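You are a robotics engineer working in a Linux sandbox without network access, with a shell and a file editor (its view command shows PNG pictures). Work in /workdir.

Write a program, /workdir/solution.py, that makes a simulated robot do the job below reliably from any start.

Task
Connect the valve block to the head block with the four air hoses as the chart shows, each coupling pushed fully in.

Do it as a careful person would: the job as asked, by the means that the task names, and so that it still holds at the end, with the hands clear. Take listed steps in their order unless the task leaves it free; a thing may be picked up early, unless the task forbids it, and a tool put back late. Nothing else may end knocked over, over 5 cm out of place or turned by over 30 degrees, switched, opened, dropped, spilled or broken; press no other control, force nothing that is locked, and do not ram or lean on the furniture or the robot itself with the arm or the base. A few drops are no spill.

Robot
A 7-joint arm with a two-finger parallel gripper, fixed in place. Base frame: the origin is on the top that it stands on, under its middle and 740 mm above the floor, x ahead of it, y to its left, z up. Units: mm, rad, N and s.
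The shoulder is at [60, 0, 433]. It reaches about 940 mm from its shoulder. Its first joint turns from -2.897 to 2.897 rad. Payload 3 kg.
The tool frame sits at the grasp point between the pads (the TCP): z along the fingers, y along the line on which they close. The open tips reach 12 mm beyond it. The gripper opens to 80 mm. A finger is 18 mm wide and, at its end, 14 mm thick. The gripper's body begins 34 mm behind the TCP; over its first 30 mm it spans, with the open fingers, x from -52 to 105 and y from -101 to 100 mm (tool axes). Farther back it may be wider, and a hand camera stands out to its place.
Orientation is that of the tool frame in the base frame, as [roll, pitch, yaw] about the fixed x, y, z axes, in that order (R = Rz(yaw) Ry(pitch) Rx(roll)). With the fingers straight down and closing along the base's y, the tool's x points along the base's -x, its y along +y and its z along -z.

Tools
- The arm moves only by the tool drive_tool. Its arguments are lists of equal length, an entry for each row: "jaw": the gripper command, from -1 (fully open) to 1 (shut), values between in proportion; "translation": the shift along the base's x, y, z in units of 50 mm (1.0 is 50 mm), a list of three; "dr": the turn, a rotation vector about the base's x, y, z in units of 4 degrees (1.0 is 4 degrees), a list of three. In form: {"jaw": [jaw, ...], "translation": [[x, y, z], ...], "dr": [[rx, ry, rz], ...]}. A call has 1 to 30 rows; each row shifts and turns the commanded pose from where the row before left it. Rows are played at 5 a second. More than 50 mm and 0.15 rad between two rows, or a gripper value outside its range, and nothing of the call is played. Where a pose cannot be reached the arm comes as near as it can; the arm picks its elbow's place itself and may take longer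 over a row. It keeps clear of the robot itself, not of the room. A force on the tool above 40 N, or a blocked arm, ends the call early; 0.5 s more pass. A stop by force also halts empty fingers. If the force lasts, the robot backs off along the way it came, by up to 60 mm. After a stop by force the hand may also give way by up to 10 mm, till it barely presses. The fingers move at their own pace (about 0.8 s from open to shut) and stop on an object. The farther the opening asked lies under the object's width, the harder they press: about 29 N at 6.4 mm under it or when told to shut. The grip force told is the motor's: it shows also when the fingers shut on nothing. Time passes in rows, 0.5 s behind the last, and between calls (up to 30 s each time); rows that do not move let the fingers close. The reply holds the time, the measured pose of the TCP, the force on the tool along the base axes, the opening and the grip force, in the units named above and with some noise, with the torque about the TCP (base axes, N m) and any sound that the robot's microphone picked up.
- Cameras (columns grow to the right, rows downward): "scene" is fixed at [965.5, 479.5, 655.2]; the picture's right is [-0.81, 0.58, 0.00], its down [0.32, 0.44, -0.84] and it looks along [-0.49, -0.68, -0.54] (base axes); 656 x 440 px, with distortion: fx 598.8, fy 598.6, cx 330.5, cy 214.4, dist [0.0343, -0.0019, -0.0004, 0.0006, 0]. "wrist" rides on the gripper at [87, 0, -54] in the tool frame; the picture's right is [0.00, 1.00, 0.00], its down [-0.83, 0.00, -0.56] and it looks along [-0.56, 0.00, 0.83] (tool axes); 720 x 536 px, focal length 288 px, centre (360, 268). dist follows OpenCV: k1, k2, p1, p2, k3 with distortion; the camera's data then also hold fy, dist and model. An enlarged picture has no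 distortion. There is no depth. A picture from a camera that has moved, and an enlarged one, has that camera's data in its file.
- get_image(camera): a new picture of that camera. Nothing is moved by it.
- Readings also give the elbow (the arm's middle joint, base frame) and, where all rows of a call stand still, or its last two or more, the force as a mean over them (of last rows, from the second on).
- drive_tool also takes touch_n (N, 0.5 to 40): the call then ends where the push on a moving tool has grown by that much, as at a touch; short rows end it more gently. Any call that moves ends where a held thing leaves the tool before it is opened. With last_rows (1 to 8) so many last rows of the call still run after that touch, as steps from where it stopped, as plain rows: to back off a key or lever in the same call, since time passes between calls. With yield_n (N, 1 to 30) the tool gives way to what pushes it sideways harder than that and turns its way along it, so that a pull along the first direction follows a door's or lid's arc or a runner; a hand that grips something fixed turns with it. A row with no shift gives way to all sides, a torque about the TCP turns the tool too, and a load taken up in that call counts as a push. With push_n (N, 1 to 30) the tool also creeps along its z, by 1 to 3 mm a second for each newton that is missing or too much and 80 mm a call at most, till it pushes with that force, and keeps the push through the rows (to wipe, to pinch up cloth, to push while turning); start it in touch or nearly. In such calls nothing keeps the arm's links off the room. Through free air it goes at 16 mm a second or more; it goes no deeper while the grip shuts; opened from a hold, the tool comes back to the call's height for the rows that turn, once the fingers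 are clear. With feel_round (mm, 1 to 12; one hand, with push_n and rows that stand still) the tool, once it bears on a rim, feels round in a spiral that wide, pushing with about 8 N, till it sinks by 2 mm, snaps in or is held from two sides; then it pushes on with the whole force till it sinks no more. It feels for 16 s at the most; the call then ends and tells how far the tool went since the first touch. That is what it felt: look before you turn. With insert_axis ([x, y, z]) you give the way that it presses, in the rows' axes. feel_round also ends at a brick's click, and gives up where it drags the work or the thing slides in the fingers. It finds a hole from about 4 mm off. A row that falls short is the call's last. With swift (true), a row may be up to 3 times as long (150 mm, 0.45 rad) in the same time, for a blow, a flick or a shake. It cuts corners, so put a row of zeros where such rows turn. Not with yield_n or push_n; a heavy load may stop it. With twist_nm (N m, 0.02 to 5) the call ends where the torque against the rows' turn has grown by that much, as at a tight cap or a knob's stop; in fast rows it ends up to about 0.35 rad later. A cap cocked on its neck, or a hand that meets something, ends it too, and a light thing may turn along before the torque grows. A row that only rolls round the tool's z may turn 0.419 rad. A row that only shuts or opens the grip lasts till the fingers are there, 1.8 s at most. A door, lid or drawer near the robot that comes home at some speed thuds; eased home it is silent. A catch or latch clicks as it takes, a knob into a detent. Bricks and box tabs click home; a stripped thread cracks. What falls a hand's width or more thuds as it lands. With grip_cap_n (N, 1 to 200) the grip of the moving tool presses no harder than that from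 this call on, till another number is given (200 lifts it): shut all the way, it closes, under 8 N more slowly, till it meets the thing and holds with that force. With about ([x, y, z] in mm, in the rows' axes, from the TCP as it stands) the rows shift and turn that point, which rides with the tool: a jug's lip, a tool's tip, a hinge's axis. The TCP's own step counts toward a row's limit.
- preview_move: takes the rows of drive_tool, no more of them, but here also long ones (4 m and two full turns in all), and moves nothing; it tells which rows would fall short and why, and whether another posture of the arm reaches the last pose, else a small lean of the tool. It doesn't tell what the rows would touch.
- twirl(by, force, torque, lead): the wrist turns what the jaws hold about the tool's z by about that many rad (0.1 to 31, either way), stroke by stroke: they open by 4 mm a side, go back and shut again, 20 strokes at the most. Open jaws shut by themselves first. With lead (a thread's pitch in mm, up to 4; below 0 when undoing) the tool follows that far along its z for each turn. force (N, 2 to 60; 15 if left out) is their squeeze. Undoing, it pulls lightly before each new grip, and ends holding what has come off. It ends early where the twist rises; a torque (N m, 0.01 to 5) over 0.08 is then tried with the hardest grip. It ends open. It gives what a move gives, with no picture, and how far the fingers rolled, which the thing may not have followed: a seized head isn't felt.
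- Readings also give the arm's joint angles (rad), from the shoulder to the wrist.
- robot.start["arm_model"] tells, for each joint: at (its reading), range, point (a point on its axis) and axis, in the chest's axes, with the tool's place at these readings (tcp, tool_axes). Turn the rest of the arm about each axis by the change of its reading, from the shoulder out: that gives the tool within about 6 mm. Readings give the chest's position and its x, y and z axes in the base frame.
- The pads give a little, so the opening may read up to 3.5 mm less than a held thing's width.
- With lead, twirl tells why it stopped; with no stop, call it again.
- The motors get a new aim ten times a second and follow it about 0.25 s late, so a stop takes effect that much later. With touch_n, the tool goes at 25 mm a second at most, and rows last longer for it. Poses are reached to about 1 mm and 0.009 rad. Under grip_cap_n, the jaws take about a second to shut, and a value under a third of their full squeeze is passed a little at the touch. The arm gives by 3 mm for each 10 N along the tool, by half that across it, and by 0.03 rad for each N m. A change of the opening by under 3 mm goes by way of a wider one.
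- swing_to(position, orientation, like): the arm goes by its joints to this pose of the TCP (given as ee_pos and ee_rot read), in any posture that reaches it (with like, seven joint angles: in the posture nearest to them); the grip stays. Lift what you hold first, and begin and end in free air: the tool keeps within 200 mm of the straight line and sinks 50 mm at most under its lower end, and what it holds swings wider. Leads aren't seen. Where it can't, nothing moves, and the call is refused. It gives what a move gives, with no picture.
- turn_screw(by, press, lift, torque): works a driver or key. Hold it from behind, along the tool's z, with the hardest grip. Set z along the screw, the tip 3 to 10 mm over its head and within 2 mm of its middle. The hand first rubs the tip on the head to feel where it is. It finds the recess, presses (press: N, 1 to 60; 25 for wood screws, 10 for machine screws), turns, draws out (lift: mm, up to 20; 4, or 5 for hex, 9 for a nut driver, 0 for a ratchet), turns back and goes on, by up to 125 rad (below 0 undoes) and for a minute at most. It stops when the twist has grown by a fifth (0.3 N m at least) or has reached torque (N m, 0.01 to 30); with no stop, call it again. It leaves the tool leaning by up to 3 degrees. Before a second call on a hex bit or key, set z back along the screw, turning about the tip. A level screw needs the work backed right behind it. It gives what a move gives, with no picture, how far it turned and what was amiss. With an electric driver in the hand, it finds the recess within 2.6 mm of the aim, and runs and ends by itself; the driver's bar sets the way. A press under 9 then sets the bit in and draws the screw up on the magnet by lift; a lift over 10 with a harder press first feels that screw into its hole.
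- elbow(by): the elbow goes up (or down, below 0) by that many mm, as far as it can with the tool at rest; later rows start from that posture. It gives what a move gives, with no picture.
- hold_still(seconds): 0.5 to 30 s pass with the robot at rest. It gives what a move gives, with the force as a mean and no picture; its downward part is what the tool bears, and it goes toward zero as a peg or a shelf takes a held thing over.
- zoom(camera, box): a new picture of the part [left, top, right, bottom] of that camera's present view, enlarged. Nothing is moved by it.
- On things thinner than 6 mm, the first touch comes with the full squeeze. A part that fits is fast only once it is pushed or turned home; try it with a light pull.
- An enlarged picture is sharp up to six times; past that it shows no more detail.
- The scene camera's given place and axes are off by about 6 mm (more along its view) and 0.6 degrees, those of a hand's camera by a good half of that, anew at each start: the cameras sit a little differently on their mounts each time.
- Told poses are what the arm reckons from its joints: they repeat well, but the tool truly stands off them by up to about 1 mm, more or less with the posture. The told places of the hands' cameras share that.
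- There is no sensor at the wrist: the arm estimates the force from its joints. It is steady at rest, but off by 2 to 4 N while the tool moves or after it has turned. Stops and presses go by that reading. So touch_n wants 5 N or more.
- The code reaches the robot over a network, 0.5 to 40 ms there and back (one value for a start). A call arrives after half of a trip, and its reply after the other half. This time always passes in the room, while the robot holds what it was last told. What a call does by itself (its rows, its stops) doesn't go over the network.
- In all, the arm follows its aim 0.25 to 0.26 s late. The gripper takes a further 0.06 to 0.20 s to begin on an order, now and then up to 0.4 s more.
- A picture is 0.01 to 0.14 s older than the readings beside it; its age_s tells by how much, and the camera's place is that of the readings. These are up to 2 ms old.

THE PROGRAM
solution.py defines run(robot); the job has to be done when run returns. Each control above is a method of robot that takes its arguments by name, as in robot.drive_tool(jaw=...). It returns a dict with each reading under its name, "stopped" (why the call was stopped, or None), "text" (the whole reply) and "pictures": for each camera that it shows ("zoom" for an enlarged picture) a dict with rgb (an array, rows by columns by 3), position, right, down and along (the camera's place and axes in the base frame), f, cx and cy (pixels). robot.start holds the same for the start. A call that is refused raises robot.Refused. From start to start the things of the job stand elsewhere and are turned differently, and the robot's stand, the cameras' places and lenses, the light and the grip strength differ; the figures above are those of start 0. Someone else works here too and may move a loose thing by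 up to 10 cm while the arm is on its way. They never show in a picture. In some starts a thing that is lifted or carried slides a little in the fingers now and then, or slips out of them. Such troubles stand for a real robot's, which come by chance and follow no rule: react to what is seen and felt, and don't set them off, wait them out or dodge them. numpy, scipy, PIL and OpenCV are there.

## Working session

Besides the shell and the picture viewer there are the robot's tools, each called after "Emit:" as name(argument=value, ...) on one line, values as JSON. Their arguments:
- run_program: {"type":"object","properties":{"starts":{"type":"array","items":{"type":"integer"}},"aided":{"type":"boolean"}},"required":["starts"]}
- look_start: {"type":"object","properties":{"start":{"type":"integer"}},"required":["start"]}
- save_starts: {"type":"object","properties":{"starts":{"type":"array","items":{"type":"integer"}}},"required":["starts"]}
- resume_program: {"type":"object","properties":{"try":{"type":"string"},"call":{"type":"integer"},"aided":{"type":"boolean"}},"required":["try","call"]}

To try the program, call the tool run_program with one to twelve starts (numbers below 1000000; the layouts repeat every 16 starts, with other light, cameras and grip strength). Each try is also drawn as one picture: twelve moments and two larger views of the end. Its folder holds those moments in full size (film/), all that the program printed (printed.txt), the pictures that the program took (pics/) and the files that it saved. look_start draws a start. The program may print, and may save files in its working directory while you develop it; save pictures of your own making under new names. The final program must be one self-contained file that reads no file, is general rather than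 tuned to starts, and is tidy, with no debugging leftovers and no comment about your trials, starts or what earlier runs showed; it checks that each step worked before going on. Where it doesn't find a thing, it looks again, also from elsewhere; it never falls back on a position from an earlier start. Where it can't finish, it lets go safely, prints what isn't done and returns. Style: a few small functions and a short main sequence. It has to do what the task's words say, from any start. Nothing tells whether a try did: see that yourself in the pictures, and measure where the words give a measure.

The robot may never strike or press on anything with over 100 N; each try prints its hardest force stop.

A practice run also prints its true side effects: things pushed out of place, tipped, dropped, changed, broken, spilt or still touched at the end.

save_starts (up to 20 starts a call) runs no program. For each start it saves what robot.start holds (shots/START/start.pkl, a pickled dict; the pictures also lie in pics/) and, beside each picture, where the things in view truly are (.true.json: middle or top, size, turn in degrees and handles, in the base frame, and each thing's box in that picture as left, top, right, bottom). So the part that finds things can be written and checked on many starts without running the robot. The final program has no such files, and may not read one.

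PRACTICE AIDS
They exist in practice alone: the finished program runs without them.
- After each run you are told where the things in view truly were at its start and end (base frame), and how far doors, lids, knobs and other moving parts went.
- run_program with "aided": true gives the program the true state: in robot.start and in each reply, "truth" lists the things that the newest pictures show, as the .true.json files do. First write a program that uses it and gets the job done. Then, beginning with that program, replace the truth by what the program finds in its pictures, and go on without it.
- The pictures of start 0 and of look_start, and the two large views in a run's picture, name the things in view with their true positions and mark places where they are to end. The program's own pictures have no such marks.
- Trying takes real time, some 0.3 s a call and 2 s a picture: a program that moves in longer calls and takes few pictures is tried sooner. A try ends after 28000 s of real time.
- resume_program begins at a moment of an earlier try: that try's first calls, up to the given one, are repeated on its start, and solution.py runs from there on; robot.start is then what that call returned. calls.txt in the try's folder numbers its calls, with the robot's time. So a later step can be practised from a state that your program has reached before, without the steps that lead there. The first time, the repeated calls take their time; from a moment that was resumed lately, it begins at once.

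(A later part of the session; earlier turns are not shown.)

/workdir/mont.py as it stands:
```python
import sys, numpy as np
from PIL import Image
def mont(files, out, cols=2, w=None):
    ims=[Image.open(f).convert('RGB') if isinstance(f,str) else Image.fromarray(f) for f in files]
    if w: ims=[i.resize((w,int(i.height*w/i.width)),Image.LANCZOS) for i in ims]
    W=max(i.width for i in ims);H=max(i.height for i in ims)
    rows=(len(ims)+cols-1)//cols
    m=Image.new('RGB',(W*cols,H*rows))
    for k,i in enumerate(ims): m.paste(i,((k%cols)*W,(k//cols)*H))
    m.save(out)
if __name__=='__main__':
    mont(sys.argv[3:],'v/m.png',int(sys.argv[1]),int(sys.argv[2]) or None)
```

```bash
cd /workdir && cat src/c_survey.py src/d_hoses.py
```

```text
# ---------------------------------------------------------------- blocks and chart

def best_match(picture, pattern, feature, step, rectangles):
    """Score, place and rectangle index of the pattern's best match on any of the rectangles."""
    found = []
    for index, (middle, right, down, *size) in enumerate(rectangles):
        view = feature(picture.flat(middle, right, down, *size, step))
        scores = cv2.matchTemplate(view, np.float32(pattern), cv2.TM_CCOEFF_NORMED)
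        _, score, _, spot = cv2.minMaxLoc(np.where(scores < 0.999, scores, 0))
        x, y = (spot - (np.array(scores.shape[::-1]) - 1) / 2) * step
        found.append((score, middle + x * right + y * down, index))
    return max(found, key=lambda match: match[0])


def whiteness(rgb):
    return rgb.min(axis=2)


def warmth(rgb):
    return (rgb[..., 0] - rgb[..., 2]) / (rgb.sum(axis=2) + 60)


def match_blocks(picture, around, reach, angles, step):
    """Score and frame of the best match for the two blocks' white and black top labels."""
    u, n = raster(240, 32, step)
    label = (abs(abs(u) - 120) < 100) & (abs(n) < BLOCK_FACE)
    pattern = np.dstack([np.where(label, np.where(n > -6, 130, 65), 60), np.where(label, 0, 50)])
    planes = [(around + BLOCK_TOP * UP, heading(a), heading(a + 90 * DEG), 240 + reach, 32 + reach)
              for a in angles]
    score, place, index = best_match(picture, pattern, lambda rgb: np.dstack([whiteness(rgb), 300 * warmth(rgb)]),
                                     step, planes)
    return score, Frame(*place[:2], angles[index])


def view_from(arm, frame, place, yaw, pitch):
    """A picture with the tool at this place and yaw (degrees) in the frame."""
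    arm.go((outward(frame.at(*place)), attitude(frame.angle + yaw * DEG, pitch * DEG)), rest=1)
    return arm.picture()


def find_blocks(arm):
    """Sweep the table from high up; confirm each likely match from straight above it."""
    arm.shift((420 - arm.aim[0][2]) * UP)
    for angle in np.array([15, 50, -20, 85, -55]) * DEG:
        station = Frame(*(SHOULDER + 420 * heading(angle))[:2], angle)
        picture = view_from(arm, station, (0, 0, 450), 270, 30)
        _, guess = match_blocks(picture, station.origin, 420, np.arange(0, 360, 3) * DEG, 4)
        if 250 < np.linalg.norm(guess.origin - SHOULDER) < 620:
            picture = view_from(arm, guess, (0, 30, 340), 270, 25)
            score, blocks = match_blocks(picture, guess.origin, 40, guess.angle + np.arange(-5, 5.1, 0.5) * DEG, 2)
            if score > 0.6:
                return blocks
    raise Setback("the blocks were not found")


def spot_ports(picture, blocks, reach):
    """The pixel of each port whose ring this picture shows."""
    radius = np.hypot(*raster(13, 13, 0.25))
    ring = cv2.GaussianBlur(np.float32((radius > 6) & (radius < 10.5)), (0, 0), 2)
    for port in range(len(PORTS)):
        place = port_place(blocks, port)
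        if unit(picture.eye - place) @ blocks.n > 0.25:
            score, place, _ = best_match(picture, ring, warmth, 0.25, [(place, blocks.u, UP, 13 + reach, 13 + reach)])
            if score > 0.8:
                yield port, picture.project(place)


def fit_ports(shots, blocks):
    """The blocks' frame and the camera's mount that explain the ports in all these shots."""
    def errors(x):
        frame, pictures = Frame(*x[:3]), [Picture(shot, x[3:], 1) for shot in shots]
        misses = [(pictures[i].project(port_place(frame, port)) - pixel) / 0.7 for i, port, pixel in seen]
        return np.r_[np.ravel(misses), x[3:6] / 4, x[6:] / 0.007]

    x = np.r_[blocks.origin[:2], blocks.angle, np.zeros(6)]
    for reach in (20, 4):
        seen = [(i, *spot) for i, shot in enumerate(shots)
                for spot in spot_ports(Picture(shot, x[3:], 1), Frame(*x[:3]), reach)]
        x = least_squares(errors, x, loss="soft_l1", x_scale="jac").x
    if len(seen) < 14 or np.median(abs(errors(x))) > 1.5:
        raise Setback("the ports were not found")
    return Frame(*x[:3]), x[3:]


def measure_blocks(arm, blocks):
    """Look at the ports from all sides: that fixes their places and the camera's corrections."""
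    views = (((0, 170, 110), 270, 55), ((50, 120, 120), 350, 0), ((-30, 120, 120), 170, 0),
             ((120, 70, 120), 100, 0), ((-40, 70, 120), 100, 0))
    pictures = [view_from(arm, blocks, *view) for view in views]
    blocks, arm.mount = fit_ports([picture.shot for picture in pictures], blocks)
    return blocks


def match_chart(picture, blocks):
    """Score and frame of the best match for the chart's table, behind the blocks."""
    def search(frames, reach, step):
        x, y = raster(200, 110, step)
        off_row = np.min([abs(122 - y - row) for row in CHART_ROWS], axis=0)
        in_name = np.any([abs(x - middle) < half for middle, half in CHART_NAMES], axis=0)
        pattern = off_row > np.where(in_name, 19, np.where(abs(x) < 150, 5, -1))
        score, place, index = best_match(picture, pattern, whiteness, step,
                                         [(*chart_face(frame, 0, 122), 200 + reach, 110) for frame in frames])
        frame = frames[index]
        return score, Frame(*frame.at(frame.local(place)[0], 0, 0)[:2], frame.angle)

    def around(frame, offsets, turns):
        return [Frame(*frame.at(0, n, 0)[:2], frame.angle + turn * DEG) for n in offsets for turn in turns]

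    _, chart = search(around(blocks, range(-420, -90, 10), range(-24, 25, 4)), 300, 5)
    return search(around(chart, range(-10, 11, 2), range(-4, 5)), 12, 2.5)


def lettering(ink):
    """The light lettering in a grey patch, cut to its outline and scaled to one size."""
    strokes = cv2.threshold(np.uint8(cv2.normalize(ink, None, 0, 255, cv2.NORM_MINMAX)), 0, 1, cv2.THRESH_OTSU)[1]
    x, y, w, h = cv2.boundingRect(cv2.medianBlur(strokes, 3))
    sized = cv2.resize(ink[y:y + h + 1, x:x + w + 1], (64, 24), interpolation=cv2.INTER_AREA)
    sized = cv2.GaussianBlur(sized, (0, 0), 1.2)
    return unit((sized - sized.mean()).ravel())


def port_labels(picture, blocks):
    """The lettering over each port; what a hose covers counts as blank."""
    labels = []
    for u in PORTS:
        rgb = picture.flat(blocks.at(u, 8, BLOCK_TOP), -blocks.u, blocks.n, 23, 11, 0.4)
        covered = cv2.dilate(sum(coloured(rgb, colour) for colour in HUES), np.ones((9, 9))) > 0
        ink = cv2.morphologyEx(rgb.mean(axis=2), cv2.MORPH_BLACKHAT, np.ones((15, 15)))
        labels.append(lettering(np.where(covered, 0, ink)))
    return np.array(labels)


def read_chart(picture, chart, labels):
    """The two ports of each hose colour: the chart's names are matched to the ports' labels."""
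    names = np.array([lettering(whiteness(picture.flat(*chart_face(chart, x, row), half - 4, 16, 0.6)))
                      for row in CHART_ROWS for x, half in CHART_NAMES])
    likeness = names @ labels.T
    ports = linear_sum_assignment(likeness, maximize=True)[1]
    bars = [picture.flat(*chart_face(chart, -30, row), 90, 4, 1) for row in CHART_ROWS]
    colours = [max(HUES, key=lambda colour: coloured(bar, colour).sum()) for bar in bars]
    plan = {colour: sorted(pair) for colour, pair in zip(colours, ports.reshape(-1, 2).tolist())}
    sound = len(plan) == len(HUES) and all(PORTS[a] > 0 > PORTS[b] for a, b in plan.values())
    return plan if sound and np.median(likeness[range(len(ports)), ports]) > 0.6 else None


def study_chart(arm, blocks):
    """Where the chart stands and what it says. The labels' white sets the colour balance."""
    for u in (30, 130, -20):
        picture = view_from(arm, blocks, (u, 30, 190), 270, 25)
        white = np.median(picture.flat(blocks.at(0, 8, BLOCK_TOP), blocks.u, blocks.n, 210, 11, 1), axis=(0, 1))
        picture.gains = arm.gains = white.mean() / white
        labels = port_labels(picture, blocks)
        picture = view_from(arm, blocks, (u, 80, 260), 270, 70)
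        score, chart = match_chart(picture, blocks)
        plan = read_chart(picture, chart, labels) if score > 0.55 else None
        if plan:
            return chart, plan
    raise Setback("the chart could not be read")


# ---------------------------------------------------------------- hoses and couplings

Piece = namedtuple("Piece", "middle axis radius")     # a sleeve (axis toward its stem) or a bit of hose
Hose = namedtuple("Hose", "line sleeves")             # points along the hose, and its couplings


def across(axis):
    """The level and the upward direction at right angles to an axis."""
    side = unit(np.cross(axis, UP) + [1e-9, 0, 0])
    return np.array([side, np.cross(side, axis)])


def sample(image, pixels):
    return cv2.remap(image, np.float32(pixels), None, cv2.INTER_LINEAR)


def rim_contrast(picture, image, middles, axes, gap):
    """For each supposed coupling, how clearly the picture shows the rims of its sleeve and stem."""
    image = cv2.GaussianBlur(image, (0, 0), max(0.6 * gap / picture.pixel_size(middles[0]), 1.0))
    angles = np.arange(5, 360, 10) * DEG
    spokes = np.einsum("ak,knc->nac", np.c_[np.cos(angles), np.sin(angles)], across(axes))
    total = 0
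    for along, radius in RIMS:
        centres = (middles + along * axes)[:, None]
        sight = picture.eye - centres - radius * spokes
        visible = ((sight * spokes).sum(axis=2) > 0) | (along * (sight * axes[:, None]).sum(axis=2) > 0)
        inner, outer = (sample(image, picture.project(centres + r * spokes)) for r in (radius - gap, radius + gap))
        total += (np.arctan(distance(inner, outer) / (0.6 + gap)) * visible.mean(axis=0)).mean(axis=1) * np.sqrt(radius)
    return total


def fit_sleeve(picture, colour, guess, shifts, tilts):
    """The coupling in a close-up, or None. It may be off the guess by about each of the shifts and tilts."""
    def search(first_gap):
        best = chance.normal(size=(100, len(shifts) + len(tilts)))
        for gap in np.geomspace(first_gap, 0.12, 14):
            tries = chance.multivariate_normal(best.mean(axis=0), 1.8 * np.cov(best.T), 1000)
            middles = guess.middle + tries[:, :len(shifts)] @ shifts
            axes = unit(guess.axis + tries[:, len(shifts):] @ tilts)
            scores = rim_contrast(picture, image, middles, axes, gap) - 0.04 * gap * (tries ** 2).sum(axis=1)
            top = np.argsort(scores)[-50:]
            best = tries[top]
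        return scores[top].mean(), Piece(middles[top].mean(axis=0), unit(axes[top].mean(axis=0)), guess.radius)

    chance, shades = np.random.default_rng(0), np.sqrt(np.float32(picture.shot["rgb"]))
    image = np.dstack([shades - 0.5 * shades.mean(axis=2, keepdims=True), picture.mask(colour)])
    _, sleeve = max(map(search, (1.5, 0.9, 0.5)), key=lambda found: found[0])
    skin = picture.flat(sleeve.middle, across(sleeve.axis)[0], sleeve.axis, 6, SLEEVE_HALF, 0.5)
    return sleeve if coloured(skin, colour).mean() > 0.4 else None


def crests(pictures, masks, blur, window, slack):
    """Points in space, with their strengths, where the blurred masks have a crest in two views or more."""
    images = [cv2.GaussianBlur(np.float32(mask), (0, 0), blur * p.f / p.eye[2]) for p, mask in zip(pictures, masks)]
    heights, found = np.arange(HOSE_RADIUS, 110, 1.5), [np.zeros((0, 4))]
    for picture, image in zip(pictures, images):
        rows, columns = np.nonzero((image > 0.45) & (image >= slack * cv2.dilate(image, np.ones((window, window)))))
        if 0 < len(rows) < 30000:
            rays = picture.rays(np.c_[columns, rows])[:, None]
            points = picture.eye + rays * ((heights - picture.eye[2]) / rays[..., 2])[..., None]
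            support = np.array([sample(i, p.project(points)) for p, i in zip(pictures, images) if p is not picture])
            best = np.arange(len(rows)), (support.sum(axis=0) - 0.002 * heights).argmax(axis=1)
            found.append(np.c_[points[best], np.minimum(support.max(axis=0)[best], image[rows, columns])])
    found = np.vstack(found)
    return found[found[:, 3] > 0.45]


def find_hose(pictures, colour, is_open_space):
    """A hose's centre line and sleeves, from several pictures taken from above."""
    masks = [picture.mask(colour) for picture in pictures]
    line, bulges = crests(pictures, masks, 2, 3, 0.96)[:, :3], crests(pictures, masks, 7, 13, 1)
    votes = (distance(bulges[:, None, :3], bulges[:, :3]) < 9) @ (bulges[:, 3] - 0.45)
    line, bulges, sleeves = line[is_open_space(line)], bulges[np.argsort(-votes), :3], []
    for bulge in bulges[is_open_space(bulges)]:
        middle = bulges[distance(bulges, bulge) < 12].mean(axis=0)
        away = middle - line[abs(distance(line, middle) - 34) < 10]
        is_end = len(away) > 5 and np.linalg.norm(away.mean(axis=0)) > 22
        if is_end and len(sleeves) < 2 and all(distance(middle, sleeve.middle) > 20 for sleeve in sleeves):
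            axis = unit(np.median(away, axis=0))
            middle[2] = max(middle[2], SLEEVE_RADIUS + SLEEVE_HALF * abs(axis[2]))
            sleeves.append(Piece(middle, axis, SLEEVE_RADIUS))
    for sleeve in sleeves:
        line = line[distance(line, sleeve.middle) > 24]
    return Hose(line[cKDTree(line).query_ball_point(line, 4, return_length=True) > 4], sleeves)
```

```bash
cd /workdir && cat src/e_plan.py src/f_act.py
```

```text
# ---------------------------------------------------------------- room for the hand

def box_gap(points, low, high):
    """Distance of each point from a box; below zero inside it."""
    outside = np.maximum(np.subtract(low, points), np.subtract(points, high))
    return np.linalg.norm(np.maximum(outside, 0), axis=-1) + np.minimum(outside.max(axis=-1), 0)


def hand_boxes(opening):
    """Fingers, gripper body, wrist and camera as boxes in the tool frame."""
    half = opening / 2
    parts = [(-9, 9, half + 14, -7, 12), (-10, 10, half + 21, -18, -7), (-10, 10, half + 26, -34, -18),
             (-18, 18, 92, -45, -34), (-22, 22, 101, -108, -45), (-52, -22, 17, -84, -46),
             (76, 112, 13, -83, -50), (22, 100, 13, -108, -75), (-50, 50, 50, -190, -108)]
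    return [((back, -side, top), (front, side, bottom)) for back, front, side, top, bottom in parts]


@lru_cache
def hand_points(opening):
    """Points on the hand's surface, in the tool frame."""
    shells = []
    for low, high in hand_boxes(opening):
        grid = np.array(list(product(*[np.linspace(a, b, int((b - a) / 9) + 2) for a, b in zip(low, high)])))
        shells.append(grid[box_gap(grid, low, high) > -0.1])
    return np.vstack(shells)


class Scene:
    """The blocks, the chart and the hoses, as last seen."""

    def __init__(self, blocks, chart):
        self.blocks, self.chart, self.hoses, self.plugged = blocks, chart, {}, {}

    def update(self, pictures):
        score, chart = match_chart(pictures[-1], self.blocks)
        self.chart = chart if score > 0.55 else self.chart
        self.hoses = {colour: find_hose(pictures, colour, self.is_open_space) for colour in HUES}

    def is_open_space(self, points):
        u, n, _ = self.chart.local(points).T
        return ((abs(u) > 215) | (n > -5)) & (distance(points, self.blocks.origin) < 650)

    def is_clear(self, pose, opening):
        """Whether the hand is clear of the table, the blocks and the chart."""
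        points = pose[0] + hand_points(opening) @ pose[1].T
        foot, right, down = chart_face(self.chart, 0, 0)
        on_chart = (points - foot) @ np.array([right, -down, np.cross(down, right)]).T
        on_blocks = self.blocks.local(points)
        return (points[:, 2].min() > 0.5
                and box_gap(on_blocks, (-220, -BLOCK_FACE, 0), (220, BLOCK_FACE, BLOCK_TOP - 1.5)).min() > 2
                and box_gap(on_blocks, (-240, -BLOCK_FACE, 0), (240, BLOCK_FACE, 36)).min() > 2
                and box_gap(on_chart, (-210, 0, -200), (210, 300, 0)).min() > 8)

    def has_room(self, pose, opening, colour, piece):
        """Whether the hand is also clear of the robot's plate and of all hose but the piece to take."""
        points = pose[0] + hand_points(opening) @ pose[1].T
        if box_gap(points, (-200, -130, 70), (150, 130, 100)).min() < 5 or not self.is_clear(pose, opening):
            return False
        for name, hose in self.hoses.items():
            cores = [sleeve.middle + s * sleeve.axis for sleeve in hose.sleeves for s in range(-16, 21, 4)]
            for points, radius in ((hose.line[::3], HOSE_RADIUS), (np.reshape(cores, (-1, 3)), SLEEVE_RADIUS)):
                reach = distance(points, piece.middle)
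                points = (points[(reach < 160) & ((reach > 70) | (name != colour))] - pose[0]) @ pose[1]
                if any((box_gap(points, *box) < radius + 1).any() for box in hand_boxes(opening)):
                    return False
        return True


Grasp = namedtuple("Grasp", "pose opening held")      # held: the piece in the tool frame


def in_tool(piece, pose):
    return Piece((piece.middle - pose[0]) @ pose[1] * [1, 0, 1], unit(piece.axis @ pose[1] * [1, 0, 1]), piece.radius)


def in_room(held, pose):
    return Piece(pose[0] + pose[1] @ held.middle, pose[1] @ held.axis, held.radius)


def cramp(pose):
    """How much nearer to the robot the wrist is than the arm likes."""
    return max(0, 280 - np.hypot(*(backed(pose, 250)[0] - SHOULDER)[:2]))


def free_grasps(scene, colour, piece):
    """The ways to take a piece between the fingers that leave the hand room, plainest first."""
    rated = []
    for flip, skew, pitch, back, above, play in product((0, 180), (0, -18, 18), (0, 10, 20, 30, -10),
                                                        (5, 11, 0), (3, 6.3, 9.3), (11, 5)):
        axes = attitude(bearing(piece.axis) + (flip + skew) * DEG, pitch * DEG)
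        position = piece.middle - back * piece.axis + above * across(piece.axis)[1]
        position[2] = max(position[2], abs(axes[2]) @ [9, 0, 12] + 1 + piece.radius / 7)
        cost = flip / 4 + 2 * abs(skew) + abs(pitch) + abs(back - 5) + above ** 2 / 4 - 2 * play + cramp((position, axes)) / 2
        if position[2] - piece.middle[2] < 10.6:
            rated.append((cost, Grasp((position, axes), 2 * piece.radius + play + abs(skew) / 3, in_tool(piece, (position, axes)))))
    for _, grasp in sorted(rated, key=lambda pair: pair[0]):
        if scene.has_room(grasp.pose, grasp.opening, colour, piece) and scene.is_clear(backed(grasp.pose, 30), grasp.opening):
            yield grasp


def seated_pose(blocks, port, held, lean):
    """The tool's pose with the held coupling fully in the port, the hand leaning away from the robot."""
    up = np.cos(lean) * UP + np.sin(lean) * blocks.u
    held_up = -across(held.axis)[1]
    axes = Rotation.align_vectors([-blocks.n, up], [held.axis, held_up])[0].as_matrix()
    return port_place(blocks, port) + SLEEVE_HALF * blocks.n - axes @ held.middle, axes


def way_in(blocks, seated):
    """The poses over the port, in front of it and in it."""
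    front = (seated[0] + STAND_OFF * blocks.n, seated[1])
    return backed(front, (front[0][2] - CARRY_HEIGHT) / front[1][2, 2]), front, seated


def least_lean(arm, blocks, port):
    """The smallest lean with which the arm can plug this port."""
    held = Piece(np.array([9, 0, 7.5]), np.array([1.0, 0, 0]), SLEEVE_RADIUS)
    for lean in np.array([*range(0, 30, 6), *range(30, 46)]) * DEG:
        seated = seated_pose(blocks, port, held, lean)
        if (lean > 10 * DEG or not cramp(seated)) and arm.reaches(*way_in(blocks, seated)):
            return lean
    raise Setback("a port is out of reach")


def grasp_for_port(arm, scene, colour, sleeve, port, lean):
    """A grasp that also suits the port and brings the hose round without a twist, if there is one."""
    def suits(grasp):
        seated = seated_pose(scene.blocks, port, grasp.held, lean)
        turn = (unwound(*grasp.pose)[6] - unwound(*seated)[6]) * np.sign(PORTS[port])
        return turn > -120 * DEG and scene.is_clear(seated, 26)

    return first_in_reach(arm, filter(suits, free_grasps(scene, colour, sleeve)))


def first_in_reach(arm, grasps):
    tried = []
    for grasp in grasps:
        if not any(np.allclose(grasp.pose[1], axes) for axes in tried):
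            if arm.reaches(backed(grasp.pose, 55), grasp.pose):
                return grasp
            tried.append(grasp.pose[1])
    return None


def handles(hose, sleeve):
    """Bits of the hose to move it by, nearest to the sleeve first."""
    reach = distance(hose.line, sleeve.middle)
    for step in range(45, 420, 20):
        ring = hose.line[abs(reach - step) < 4]
        near = hose.line[distance(hose.line, ring[len(ring) // 2]) < 14] if len(ring) else []
        if len(near) > 12:
            middle = np.median(near, axis=0)
            if all(distance(middle, other.middle) > 38 for other in hose.sleeves):
                axis = np.linalg.svd((near - middle) * [1, 1, 0], full_matrices=False)[2][0]
                yield Piece(middle, axis * np.sign(axis @ (sleeve.middle - middle)), HOSE_RADIUS)


def open_shifts(scene, colour, sleeve):
    """Shifts that would lay a coupling where the hand has room, the short and roomy ones first."""
    def is_open(place):
        u, n, _ = scene.blocks.local(place)
        pose = (place + 6.3 * UP, attitude(bearing(sleeve.axis)))
        return (abs(u) < 380 and n < 180 and 240 < distance(place, SHOULDER) < 760
                and scene.has_room(pose, 26, colour, sleeve._replace(middle=place)))

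    x, y = raster(200, 240, 10)
    shifts = x[..., None] * scene.blocks.u + y[..., None] * scene.blocks.n
    places = sleeve.middle * [1, 1, 0] + SLEEVE_RADIUS * UP + shifts
    margin = 10 * cv2.distanceTransform(np.uint8(np.apply_along_axis(is_open, 2, places)), cv2.DIST_L2, 3)
    crosses = scene.blocks.local(places)[..., 1] * scene.blocks.local(sleeve.middle)[1] < 0
    cost = abs(np.hypot(x, y) - 30) + 120 * (crosses & (colour not in scene.plugged.values())) - 5 * np.minimum(margin, 40)
    return shifts[margin > 0][np.argsort(cost[margin > 0])]


def clearing_move(arm, scene, colour, sleeve):
    """A grasp on the hose and a shift that bring a hemmed-in coupling into the open without pulling on a port."""
    anchors = [port_place(scene.blocks, port) for port, name in scene.plugged.items() if name == colour]
    for handle in handles(scene.hoses[colour], sleeve):
        grasp = first_in_reach(arm, free_grasps(scene, colour, handle))
        if grasp:
            (position, axes), length = grasp.pose, distance(handle.middle, sleeve.middle)
            lifted = Piece(handle.middle + length * handle.axis, handle.axis, sleeve.radius) if length < 100 else sleeve
            for shift in open_shifts(scene, colour, lifted):
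                slack = all(distance(position + shift, anchor) < distance(position, anchor) for anchor in anchors)
                if slack and scene.is_clear((position + shift, axes), grasp.opening):
                    return grasp, shift
    raise Setback(f"there is no room to take the {colour} hose")


# ---------------------------------------------------------------- the steps of the job

def look_over(arm, scene, turn):
    """See the scene anew from four places high above the table; they differ from turn to turn."""
    position, axes = arm.aim
    arm.move((outward(position), axes), (outward(position) + max(0, 170 - position[2]) * UP, axes))
    views = (((170, 100, 330), 25), ((-50, 80, 330), 25), ((40, -20, 330), 25), ((130, -20, 330), 48))
    scene.update([view_from(arm, scene.blocks, place + 25 * heading(2.4 * turn), 270, pitch) for place, pitch in views])
    arm.straighten()


def loose_sleeves(scene, colour):
    """The couplings of this colour that are in no port, from the head block's end on."""
    seats = np.array([port_place(scene.blocks, port) + SLEEVE_HALF * scene.blocks.n for port in range(len(PORTS))])
    loose = [sleeve for sleeve in scene.hoses[colour].sleeves
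             if distance(seats, sleeve.middle).min() > 8 or sleeve.axis @ scene.blocks.n > -0.9]
    return sorted(loose, key=lambda sleeve: sleeve.middle @ scene.blocks.u)


def hover_over(arm, grasp):
    arm.opening = grasp.opening
    hover = backed(grasp.pose, 55)
    if distance(arm.aim[0], hover[0]) > 30 or np.trace(arm.aim[1].T @ hover[1]) < 2.8:
        arm.travel((outward(backed(grasp.pose, 110)[0]), hover[1]))
    arm.settle(hover, 25)


def take(arm, grasp):
    """Go down on a piece, shut the fingers and lift it."""
    hover_over(arm, grasp)
    if not arm.move(grasp.pose, step=6, touch_n=12) and distance(arm.aim[0], grasp.pose[0]) > 3:
        raise Setback("the hand met something on its way down")
    width = 2 * grasp.held.radius
    if not width - 4 < arm.grip(0 if grasp.held.radius > HOSE_RADIUS else 2) < width + 1.5:
        raise Setback("the fingers did not get hold")
    arm.go(backed(grasp.pose, 55), step=15)


def look_closely(arm, scene, colour, sleeve):
    """The coupling's exact place, from a close-up with the hand over it."""
    seen = fit_sleeve(arm.close_up(sleeve.middle), colour, sleeve, 2.5 * np.eye(3), 0.1 * across(sleeve.axis))
    if not seen:
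        raise Setback(f"the {colour} coupling is not where it was")
    return seen


def measure_hold(arm, colour, held):
    """Where the coupling sits in the fingers."""
    pose = arm.pose()
    guess = in_room(held, pose)
    shifts, side = (pose[1] * [3, 0.6, 2]).T, pose[1][:, 1]
    tilts = np.array([0.1 * np.cross(guess.axis, side), 0.015 * side])
    seen = fit_sleeve(arm.close_up(guess.middle + 6 * guess.axis), colour, guess, shifts, tilts)
    if not seen or arm.reply["grip_width"] < 12:
        raise Setback(f"the {colour} coupling has slipped")
    return in_tool(seen, pose)


def push_home(arm, blocks, seated):
    """Push the coupling into the port and try it with a light pull; True if it has latched."""
    arm.settle((seated[0] + (STEM + 3) * blocks.n, seated[1]), 8)
    arm.move(arm.aim, rest=2, push_n=18, feel_round=4, insert_axis=(-blocks.n).tolist())
    home = arm.aim = arm.pose()
    fully_in = "snap" in arm.reply["text"] or (home[0] - seated[0]) @ blocks.n < 1
    arm.shift(5 * blocks.n, step=2, rest=2)
    holds = (arm.pose()[0] - home[0]) @ blocks.n < 2.8
    arm.shift(-4 * blocks.n)
    return fully_in and holds


def plug_in(arm, blocks, colour, held, port, lean):
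    """Bring the held coupling before the port, measure how it is held and push it home."""
    seated = seated_pose(blocks, port, held, lean)
    arm.travel(way_in(blocks, seated)[0], step=25)
    for _ in range(3):
        arm.go(way_in(blocks, seated)[1], step=6, rest=1, touch_n=16)
        held = measure_hold(arm, colour, held)
        seated = seated_pose(blocks, port, held, lean)
        if push_home(arm, blocks, seated):
            return
    arm.go(way_in(blocks, seated)[1], step=6, touch_n=16)
    raise Setback(f"the {colour} coupling did not latch")


def let_go(arm):
    arm.grip(27)
    arm.move(backed(arm.aim, max(0, CARRY_HEIGHT - arm.aim[0][2])), step=20)


def lay_down(arm):
    """Lower what the fingers hold till it is borne, open them and draw back."""
    if arm.opening < 10 and arm.reply["grip_width"] > 3:
        arm.shift((16 - arm.aim[0][2]) * UP, step=6, touch_n=8)
    let_go(arm)


def connect(arm, scene, colour, port, lean):
    """Plug a loose coupling into the port; False if it first had to be moved into the open."""
    loose = loose_sleeves(scene, colour)
    if not loose:
        raise Setback(f"no loose {colour} coupling is in sight")
    sleeve = loose[0]
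    grasp = grasp_for_port(arm, scene, colour, sleeve, port, lean)
    if grasp:
        hover_over(arm, grasp)
        sleeve = look_closely(arm, scene, colour, sleeve)
        grasp = grasp_for_port(arm, scene, colour, sleeve, port, lean)
    if not grasp:
        grasp, shift = clearing_move(arm, scene, colour, sleeve)
        take(arm, grasp)
        arm.shift(shift, step=10, touch_n=12)
        lay_down(arm)
        return False
    take(arm, grasp)
    plug_in(arm, scene.blocks, colour, grasp.held, port, lean)
    scene.plugged[port] = colour
    let_go(arm)
    return True


def is_covered(scene, colour, others):
    """Whether one of the other hoses lies over this one."""
    line = scene.hoses[colour].line
    for other in (scene.hoses[name].line for name in others if name != colour):
        gap, nearest = cKDTree(line[:, :2]).query(other[:, :2])
        close = gap < 15
        if close.sum() > 10 and np.median(other[close, 2] - line[nearest[close], 2]) > 2.5:
            return True
    return False


def next_port(scene, todo, leans):
    """Finish a begun hose; else take the port where the hand leans over its neighbours, else the uppermost, foremost hose."""
    colours = list(todo.values())

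    def urgency(port):
        colour = todo[port]
        return (colours.count(colour) == 1, max(leans[port], 15 * DEG), not is_covered(scene, colour, colours),
                np.sum(scene.blocks.local(scene.hoses[colour].line)[:, 1]) / (len(scene.hoses[colour].line) + 1), port)

    return max(todo, key=urgency)


def run(robot):
    arm = Arm(robot)
    try:
        blocks = measure_blocks(arm, find_blocks(arm))
        chart, plan = study_chart(arm, blocks)
        todo = {port: colour for colour, ports in plan.items() for port in ports}
        leans = {port: least_lean(arm, blocks, port) for port in todo}
    except Setback as setback:
        print("No hose is connected:", setback)
        return
    scene = Scene(blocks, chart)
    for turn in range(MAX_TURNS):
        try:
            look_over(arm, scene, turn)
            if not todo:
                break
            port = next_port(scene, todo, leans)
            if connect(arm, scene, todo[port], port, leans[port]):
                del todo[port]
        except Setback as setback:
            print("Trying again:", setback)
            if STOP_AT_SETBACK: return
            lay_down(arm)
    print("Not done:", todo)
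```

```bash
cd /workdir && cat src/dev.py src/x_opts.py; cat t_fit.py t_zoom.py replay.py top.py ins.py dv.sh calls.py; ls; ls runs
```

```text
# ---- development wrapper
import pickle as _pickle, time as _time
_LOG = []
def _say(*a):
    with open('dev.txt', 'a') as f: _print(*a, file=f)
_print = print
def print(*a):
    _say(f'[{ROBOT.calls}] PRINT', *a); _print(f'[{ROBOT.calls}]', *a)
def _wrap_robot(robot):
    class R:
        start, Refused = robot.start, robot.Refused
        calls = 0
        truth = robot.start.get('truth')
        def __getattr__(s, name):
            def f(**kw):
                r = getattr(robot, name)(**kw); R.calls += 1
                if r.get('pictures'):
                    R.truth = r.get('truth')
                    for p in r['pictures'].values(): p['call'] = R.calls
                rec = {k: v for k, v in r.items() if k != 'pictures'}
                if r.get('pictures'): rec['shot'] = {k: v for k, v in list(r['pictures'].values())[0].items() if k != 'rgb'}
                _LOG.append((R.calls, name, kw, rec))
                extra = [x for x in r['text'].split('\n') if not x.startswith(('time', 'ee_', 'force', 'wrist_t', 'grip_', 'joint', 'elbow:', 'chest', 'mean force', 'taken', 'every row', 'stops so far')) and 'times; it has' not in x]
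                if extra and name not in ('preview_move', 'elbow'): _say(f'   [{R.calls} {name}]', '; '.join(extra).replace('; the commanded pose now lies on the row\'s line, as far along as the tool got', '').replace('; the commanded pose is now the measured one', '').replace('the tool went since the first touch', 'went').replace('; stopped in row 3: it sank and bears again, or is held from two sides', ' sank').replace('the force on the tool changed by as much as was asked', 'touch').replace('out of reach, approached as far as the arm can', 'REACH')[:170])
                return r
            return f
    return R()
_run = run
def run(robot):
    global ROBOT
    ROBOT = _wrap_robot(robot)
    try:
        _run(ROBOT)
    finally:
        _pickle.dump(_LOG, open('log.pkl', 'wb'))
def _trace(name, fmt):
    f = globals()[name]
    def g(*a, **k):
        r = f(*a, **k); s = fmt(r, *a, **k)
        if s: _say(f'[{ROBOT.calls}] {name}:', s)
        return r
    globals()[name] = g
def _fr(f): return f'{f.origin[:2].round(1)} {f.angle / DEG:.2f}'
def _keep(key, val): _LOG.append((ROBOT.calls, key, None, val)); return ''
_trace('match_chart', lambda r, *a: _keep('chart', (*r[1].origin[:2], r[1].angle)) + _keep('gains', a[0].gains))
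_trace('fit_ports', lambda r, *a: f'{_fr(r[0])} {r[1][:3].round(1)} {(r[1][3:] / DEG).round(2)}' + _keep('cal', ((*r[0].origin[:2], r[0].angle), r[1])))

def _pc(b, s): return '%d,%d,%d' % tuple(b.local(s.middle).round()) + f' h{(bearing(s.axis) - b.angle) / DEG % 360:.0f} p{np.arcsin(s.axis[2]) / DEG:.0f}'
def _held(h): return f'{h.middle[::2].round(1)} {np.arctan2(h.axis[2], h.axis[0]) / DEG:.1f}'
def _truth_held(arm, colour):
    if not ROBOT.truth: return ''
    p, R = arm.pose()
    t = min((t for t in ROBOT.truth if t['name'] == colour + ' coupling'), key=lambda t: distance(p, t['centre']))
    return f" truth {((t['centre'] - p) @ R).round(1)} tilt {t['tilt']}"
_trace('look_over', lambda r, arm, sc, *a: ' | '.join(c[0] + ' ' + ', '.join(_pc(sc.blocks, s) for s in loose_sleeves(sc, c)) for c in sc.hoses) + f' chart {sc.blocks.local(sc.chart.origin)[:2].round()}' + _keep('scene', 0))
_trace('least_lean', lambda r, arm, b, port, *a: r and f'{port} {r / DEG:.0f}')
_trace('grasp_for_port', lambda r, arm, sc, c, s, port, lean: f'{c} {port} ' + (f'{_held(r.held)} open {r.opening}' if r else 'none'))
_trace('clearing_move', lambda r, arm, sc, *a: f'{sc.blocks.local(r[0].pose[0]).round()} by {sc.blocks.local(r[1] + sc.blocks.origin).round()}')
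_trace('measure_hold', lambda r, arm, c, h: _held(r) + _truth_held(arm, c) + _keep('hold', (c, tuple(h), tuple(r), arm.pose())))

def _truth_err(s, colour):
    if not ROBOT.truth: return ''
    t = min((t for t in ROBOT.truth if t['name'] == colour + ' coupling'), key=lambda t: distance(s.middle, t['centre']))
    return f" err {(s.middle + s.axis - t['centre']).round(1)} {(bearing(s.axis) / DEG - t['yaw']) % 180 - 90:.0f} tilt {t['tilt']}"
_trace('look_closely', lambda r, arm, sc, c, s: _pc(sc.blocks, r) + _truth_err(r, c))

MAX_TURNS=18
STOP_AT_SETBACK=False
import sys,time
from sol_core import *
from replay import Log
from mont import mont
ims=[]
for run in sys.argv[1:]:
    L=Log(run)
    for c,n,k,r in L.log:
        if n!='zoom': continue
        prev=[x for x in L.log if x[0]<c and x[1]=='drive_tool'][-1][3]
        pose=np.array(prev['ee_pos']),Rotation.from_euler('xyz',prev['ee_rot']).as_matrix()
        T=min((t for t in r['truth'] if 'coupling' in t['name']),key=lambda t:distance(pose[0]+pose[1][:,2]*(5 if prev['grip_width']<20 else 60),t['centre'])); col=T['name'].split()[0]
        ax=heading((T['yaw']+90)*DEG); ax*=np.sign(ax@pose[1][:,0]); p=L.pic(c); out=[]
        rg=np.random.default_rng(c); t=time.time()
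        for i in range(4):
            if prev['grip_width']<20:
                g=in_tool(Piece(T['centre']-ax+rg.normal(size=3)*3,unit(ax+rg.normal(size=3)*.1),8),pose); g=in_room(g,pose)
                s=fit_sleeve(p,col,g,(pose[1]*[3,.6,2]).T,np.array([0.1*np.cross(g.axis,pose[1][:,1]),.015*pose[1][:,1]]))
            else:
                g=Piece(T['centre']-ax+rg.normal(size=3)*2,unit(ax+rg.normal(size=3)*.08),8)
                s=fit_sleeve(p,col,g,2.5*np.eye(3),0.1*across(g.axis))
            out.append(f"{((s.middle+s.axis-T['centre'])@pose[1]).round(1)} {(bearing(s.axis)/DEG-T['yaw'])%180-90:.1f} {np.arcsin(s.axis[2])/DEG:.1f}" if s else 'None')
        print(run,c,col,'hand' if prev['grip_width']<20 else 'over',T['tilt'],' | '.join(out),round((time.time()-t)/3,2))
        im=p.shot['rgb'].copy(); a=np.arange(0,360,10)*DEG
        for al,ra in RIMS if s else []:
            for q in p.project(s.middle+al*s.axis+ra*np.c_[np.cos(a),np.sin(a)]@across(s.axis)): cv2.circle(im,tuple(q.round().astype(int).tolist()),2,(0,255,255),-1)
        ims.append(im[:,160:560].copy())
mont(ims,'v/m.png',min(6,len(ims)),270)
import sys
from sol_core import *
from replay import Log
from mont import mont
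ims=[]
for a in sys.argv[3:]:
    run,call,col=a.split(':'); p=Log(run).pic(int(call)); im=np.uint8((p.shot['rgb']*p.gains).clip(0,255)).copy()
    if col in HUES: cv2.drawContours(im,cv2.findContours(p.mask(col),cv2.RETR_LIST,cv2.CHAIN_APPROX_NONE)[0],-1,(255,255,255),1)
    ims.append(im)
mont(ims,'v/m.png',int(sys.argv[1]),int(sys.argv[2]))
import pickle, glob, numpy as np
from PIL import Image
class Log:
    def __init__(s, run):
        s.dir = f'/workdir/runs/{run}'; s.log = pickle.load(open(s.dir + '/log.pkl', 'rb'))
        files = sorted(f for f in glob.glob(s.dir + '/pics/*.png') if '/000_' not in f)
        s.shots = [(c, r) for c, n, k, r in s.log if k is not None and 'shot' in r]
        files = files[len(files) - len(s.shots):]
        s.files = dict(zip([c for c, r in s.shots], files)); s.calls = [c for c, r in s.shots]
    def kept(s, key, all=False):
        v = [(c, r) for c, n, k, r in s.log if n == key]
        return v if all else v[-1][1]
    def rec(s, call): return dict(s.shots)[call]
    def shot(s, call): return dict(s.rec(call)['shot'], rgb=np.array(Image.open(s.files[call]).convert('RGB')))
    def pic(s, call):
        from sol_core import Picture
        return Picture(s.shot(call), s.kept('cal')[1], s.kept('gains'))
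    def frames(s):
        from sol_core import Frame
        return Frame(*s.kept('cal')[0]), Frame(*s.kept('chart'))
    def couplings(s, call, colour): return [t for t in s.rec(call).get('truth', []) if t['name'] == colour + ' coupling']
import sys
from sol_core import *
from replay import Log
from mont import mont
ims=[]
for a in sys.argv[3:]:
    if 'start' in a: L=Log(a); b=L.frames()[0]; sc=[c for c,_ in L.kept('scene',True)]; name=a[9:]; continue
    for c in (sc if a=='all' else [min(sc,key=lambda c:abs(c-int(a)))]):
        k=[x for x in L.calls if x<=c][-4]; w=int(sys.argv[2])
        im=L.pic(k).flat(b.at(40,-30,20),-b.u,b.n,370,250,740/w); im=np.uint8((im*(75/np.median(im))).clip(0,255)).copy()
        cv2.putText(im,f'{name}:{c}',(4,14),0,.5,(255,255,255),1); ims.append(im)
mont(ims,'v/m.png',int(sys.argv[1]))
import sys, pickle, numpy as np, re
from sol_core import *
from replay import Log
for run in sys.argv[2:]:
    L=Log(run); b=L.frames()[0]; calls={c:(n,k,r) for c,n,k,r in L.log if k is not None}; holds=L.kept('hold',True); n_ok=0
    for c,(n,k,r) in calls.items():
        if 'feel_round' in k:
            hc,(col,h0,h1,pose)=[h for h in holds if h[0]<c][-1]
            P=lambda r:(np.array(r['ee_pos']),Rotation.from_euler('xyz',r['ee_rot']).as_matrix())
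            s=in_room(Piece(*h1),P(r)); q=b.local(s.middle); port=int(np.argmin(abs(q[0]-np.array(PORTS))))
            snap='snap' in r['text']; n_ok+=snap
            if snap and sys.argv[1]!='all': continue
            T=[t for t in calls[hc][2].get('truth',[]) if t['name']==col+' coupling']; e=''
            if T:
                t=min(T,key=lambda t:distance(pose[0],t['centre'])); m=in_room(Piece(*h1),pose); e=f"err {b.local(m.middle+m.axis-t['centre']+b.origin).round(1)} p{np.arcsin(m.axis[2])/DEG:.0f}/{t['tilt']-90} yaw {(t['yaw']-b.angle/DEG+90)%180-90:.0f}"
            went=re.findall(r'touch: (\[.*?\])',r['text'])
            print(run[9:],c,col[0],port,'snap' if snap else (r['stopped'] or '')[17:45],f"hold {h1[0][::2].round(1)} {np.arctan2(h1[1][2],h1[1][0])/DEG:.0f}",'end',(q-[PORTS[port],35,26]).round(1),*went,'gave %.1f'%((np.array(calls[c+1][2]['ee_pos'])-r['ee_pos'])@b.n),e)
    print(run,n_ok,'snaps')
#!/bin/bash
# dv.sh run from to
awk -v a=$2 -v b=$3 '{match($0,/\[[0-9]+/); n=substr($0,RSTART+1,RLENGTH-1)+0; if(n>=a&&n<=b) print}' /workdir/runs/$1/dev.txt | sed 's/  */ /g; s/ drive_tool\]/]/; s/grasp_for_port/grasp/; s/look_closely/close/; s/measure_hold/hold/; s/look_over/over/; s/\[ /[/g' | cut -c1-${4:-190}
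import sys, pickle, numpy as np
from scipy.spatial.transform import Rotation as R
log=pickle.load(open(f'/workdir/runs/{sys.argv[1]}/log.pkl','rb'))
for c,n,k,r in log:
    if k is not None and int(sys.argv[2])<=c<=int(sys.argv[3]):
        if n=='preview_move': print(c,n,r['text'][:200]); continue
        if 'ee_pos' not in r or n in('zoom','get_image'): print(c,n); continue
        e=R.from_euler('xyz',r['ee_rot']).as_matrix()@np.diag([1,-1,-1]); e=R.from_matrix(e).as_euler('ZXY',degrees=True).round()*[1,1,-1]
        print(c,n[:5],len(k.get('jaw',[])),{a:b for a,b in k.items() if a not in('jaw','translation','dr','insert_axis')} or '',r['time'],r['ee_pos'],e,'F',r.get('mean force',r['force']),'w',r['grip_width'],np.round(r['joint angles'],2) if len(sys.argv)>4 else '')
build.sh
calls.py
dv.sh
geo.py
ins.py
kin.py
lib0.py
lib1.py
mont.py
pics
replay.py
runs
shots
snaps.py
sol_core.py
solution.py
src
start0
t_blocks.py
t_blocks2.py
t_cal.py
t_cal2.py
t_crop.py
t_fit.py
t_hand.py
t_hoses.py
t_plan.py
t_plan2.py
t_zoom.py
top.py
v
002_start4
003_start0
004_start0
005_start0
005_start13
005_start3
006_start13
007_start0
008_start11
008_start14
008_start15
008_start4
008_start6
008_start7
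008_start9
009_start0
009_start11
009_start7
010_start0
010_start11
010_start7
011_start0
011_start11
011_start7
012_start0
012_start1
012_start11
012_start2
012_start5
012_start7
```

```bash
cd /workdir && python3 top.py 4 400 012_start7 all && ./dv.sh 012_start7 0 600 150 | head -90
```

```text
[15] fit_ports: [479.8 -36.3] -0.06 [1.1 3.2 -2.1] [-0.15 0.01 0.31]
[21] least_lean: 6 6
[25] least_lean: 7 12
[36] over: r -195,-92,11 h180 p5, 339,-141,10 h357 p1 | y -190,97,18 h174 p14, 301,38,8 h354 p0 | g -247,-132,9 h176 p4, 161,-41,8 h27 p-2 | b -193,-2
[37] grasp: yellow 7 [11.2 2.3] -3.6 open 27.0
[41] close: -193,99,13 h173 p12 err [-0.8 1.2 4.7] -0 tilt 90
[42] grasp: yellow 7 [11.2 6. ] -1.6 open 27.0
[49] hold: [8.9 10.1] 9.9 truth [10.6 0.2 10.7] tilt 78
 [52] went: [-0.1, -9.4, 0.4]; heard: snap sank
[65] over: r -198,-93,9 h180 p2, 341,-142,8 h357 p1 | y 199,111,9 h334 p2 | g -248,-133,9 h177 p4, 161,-41,9 h28 p4 | b -195,-214,9 h184 p4, 270,-157,
[66] grasp: yellow 2 [5.1 5.6] -2.4 open 27.0
[70] close: 200,110,9 h333 p0 err [0.5 0.6 0.8] -1 tilt 90
[71] grasp: yellow 2 [5. 5.3] -0.1 open 27.0
[80] hold: [5.1 5.4] 0.2 truth [7. 0.5 6. ] tilt 90
 [82] went: [0.0, -6.3, 0.1]; heard: snap sank
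[95] over: r -197,-93,9 h180 p3, 340,-142,8 h357 p1 | y | g -249,-133,9 h179 p-3, 162,-41,8 h28 p1 | b -195,-213,8 h187 p1, 270,-157,10 h9 p6 chart [3
[96] grasp: green 5 [3.6 7.6] 12.9 open 27.0
[101] close: -246,-133,8 h178 p0 err [0. 0.8 0.4] 0 tilt 90
[102] grasp: green 5 [3.7 7.9] 10.0 open 27.0
[110] hold: [2.7 8.2] 9.8 truth [4. -0.1 9.1] tilt 90
 [114] went: [-0.3, -6.4, 0.3]; heard: snap sank
[127] over: r -197,-93,9 h180 p0, 341,-142,9 h359 p3 | y | g 117,-113,9 h328 p3 | b -193,-212,12 h188 p3, 270,-158,10 h8 p4 chart [37. -257.]
[127] grasp: green 3 none
[128] clearing_move: [74. -87. 13.] by [10. 20. 0.]
[146] over: r -196,-92,9 h179 p3, 340,-141,9 h360 p3 | y | g 114,-114,8 h327 p-1 | b -194,-213,9 h187 p2, 270,-157,10 h8 p1 chart [40. -257.]
[146] grasp: green 3 none
[147] clearing_move: [72. -87. 13.] by [-20. 20. 0.]
[168] over: r -197,-92,9 h179 p5, 340,-142,8 h359 p1 | y | g 82,-107,8 h317 p0 | b -195,-213,9 h186 p2, 270,-157,10 h8 p2 chart [37. -257.]
[169] grasp: green 3 [11. 6.1] 0.0 open 27.0
[172] close: 82,-107,9 h318 p-0 err [0.2 0.7 0.8] -1 tilt 90
[173] grasp: green 3 [12. 4.7] -9.5 open 27.0
[180] hold: [11.6 4.9] -9.5 truth [13. 0.5 5.3] tilt 90
 [182] went: [-0.1, -6.2, 0.3]; heard: snap sank
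[195] over: r -197,-92,10 h180 p4, 340,-142,8 h358 p1 | y | g | b -192,-211,14 h183 p10, 270,-157,10 h10 p6 chart [37. -257.]
[196] grasp: red 6 [5.2 4.4] -3.5 open 27.0
[200] close: -196,-92,9 h180 p0 err [-0.1 0.6 0.6] -0 tilt 90
[201] grasp: red 6 [5. 5.5] -0.1 open 27.0
[208] hold: [4.9 5.4] -0.1 truth [6.5 0.6 6.2] tilt 90
 [211] went: [-0.3, -6.2, 0.4]; heard: snap sank
[225] over: r 208,-149,8 h337 p1 | y | g | b -195,-213,9 h185 p3, 270,-158,10 h8 p2 chart [37. -257.]
[225] grasp: red 0 none
[226] clearing_move: [159. -128. 13.] by [0. 50. 0.]
[246] over: r 173,-155,10 h335 p4 | y | g | b -195,-213,9 h188 p-1, 269,-157,12 h9 p2 chart [37. -257.]
[246] grasp: red 0 none
[247] clearing_move: [125. -131. 13.] by [-30. 50. 0.]
[266] over: r 70,-172,8 h298 p1 | y | g | b -195,-214,9 h188 p-2, 271,-158,9 h8 p0 chart [40. -257.]
[267] grasp: red 0 [9.6 9.1] 8.8 open 27.0
[272] close: 68,-170,9 h298 p1 err [-0.6 0.7 1.2] -0 tilt 91
[273] grasp: red 0 [9.8 8.1] 8.8 open 27.0
[282] hold: [9.3 8.7] 5.9 truth [10.6 0.2 9.4] tilt 92
 [284] went: [-0.3, -6.3, 0.5]; heard: snap sank
[297] over: r | y | g | b -196,-213,9 h186 p4, 270,-157,10 h10 p4 chart [37. -257.]
[298] grasp: blue 4 [4.9 5.3] -3.9 open 33.0
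[301] close: -194,-213,8 h187 p0 err [-0.2 0.7 0.4] -0 tilt 90
[302] grasp: blue 4 [4.8 5.7] -0.1 open 33.0
[310] hold: [4.1 5.5] -0.8 truth [5.5 0.4 6.2] tilt 90
 [312] went: [-0.2, -9.1, 0.1]; heard: snap sank
[325] over: r | y | g | b 100,-194,9 h301 p4 chart [37. -257.]
[326] grasp: blue 1 [2.2 9. ] 16.4 open 27.0
[330] close: 98,-193,12 h301 p7 err [-0. 0.1 4.3] -1 tilt 90
[331] grasp: blue 1 [3.5 5.9] 12.6 open 27.0
[338] hold: [1.9 10.4] 9.0 truth [4.5 -0.4 12.2] tilt 83
 [341] went: [2.9, -21.2, 6.4] sank
[345] hold: [0.4 9.6] -1.2 truth [-2.9 -0.5 16.1] tilt 44
 [349] went: [-2.0, -23.0, 2.8] sank
[353] hold: [-1.7 11.2] 5.3 truth [-2.5 0.3 15.5] tilt 38
 [355] went: [0.5, -7.9, 2.2] sank
[358] PRINT Trying again: the blue coupling did not latch
 [359] stopped in row 3: touch
[371] over: r | y 93,43,27 h267 p5 | g | b 163,83,10 h350 p1 chart [37. -257.]
[371] grasp: blue 1 none
[372] clearing_move: [117. 86. 13.] by [-30. -20. 0.]
 [381] stopped in row 7: touch
[392] over: r | y | g | b 176,69,12 h353 p-16 chart [37. -257.]
[393] grasp: blue 1 [8.1 7.4] 26.5 open 33.0
[397] close: 176,70,16 h353 p15 err [1. 1.1 6.5] -33 tilt 78
[398] grasp: blue 1 [13. 6.1] -14.9 open 27.0
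 [405] stopped in row 1: the held thing left the tool
[405] PRINT Trying again: stopped in row 1: the held thing left the tool; the commanded pose is now the measured one
[416] over: r | y | g | b 181,58,15 h346 p-20 chart [37. -257.]
[417] grasp: blue 1 [6.5 9.3] 39.8 open 21.0
[421] close: 181,59,13 h345 p-38 err [-0.6 0.7 0.2] -39 tilt 67
[421] grasp: blue 1 none
[422] clearing_move: [134. 62. 36.] by [-40. 0. 0.]
 [431] stopped in row 10: touch
[442] over: r | y | g | b 167,92,15 h15 p-16 chart [40. -257.]
[443] grasp: blue 1 [9.8 5.9] 15.6 open 27.0
[447] close: 168,92,18 h11 p5 err [3.4 0.6 7.2] -40 tilt 75
[448] grasp: blue 1 [11.2 2. ] -4.9 open 27.0
[457] hold: [5.2 8.3] 5.1 truth [9.2 -0.1 8.8] tilt 71
```

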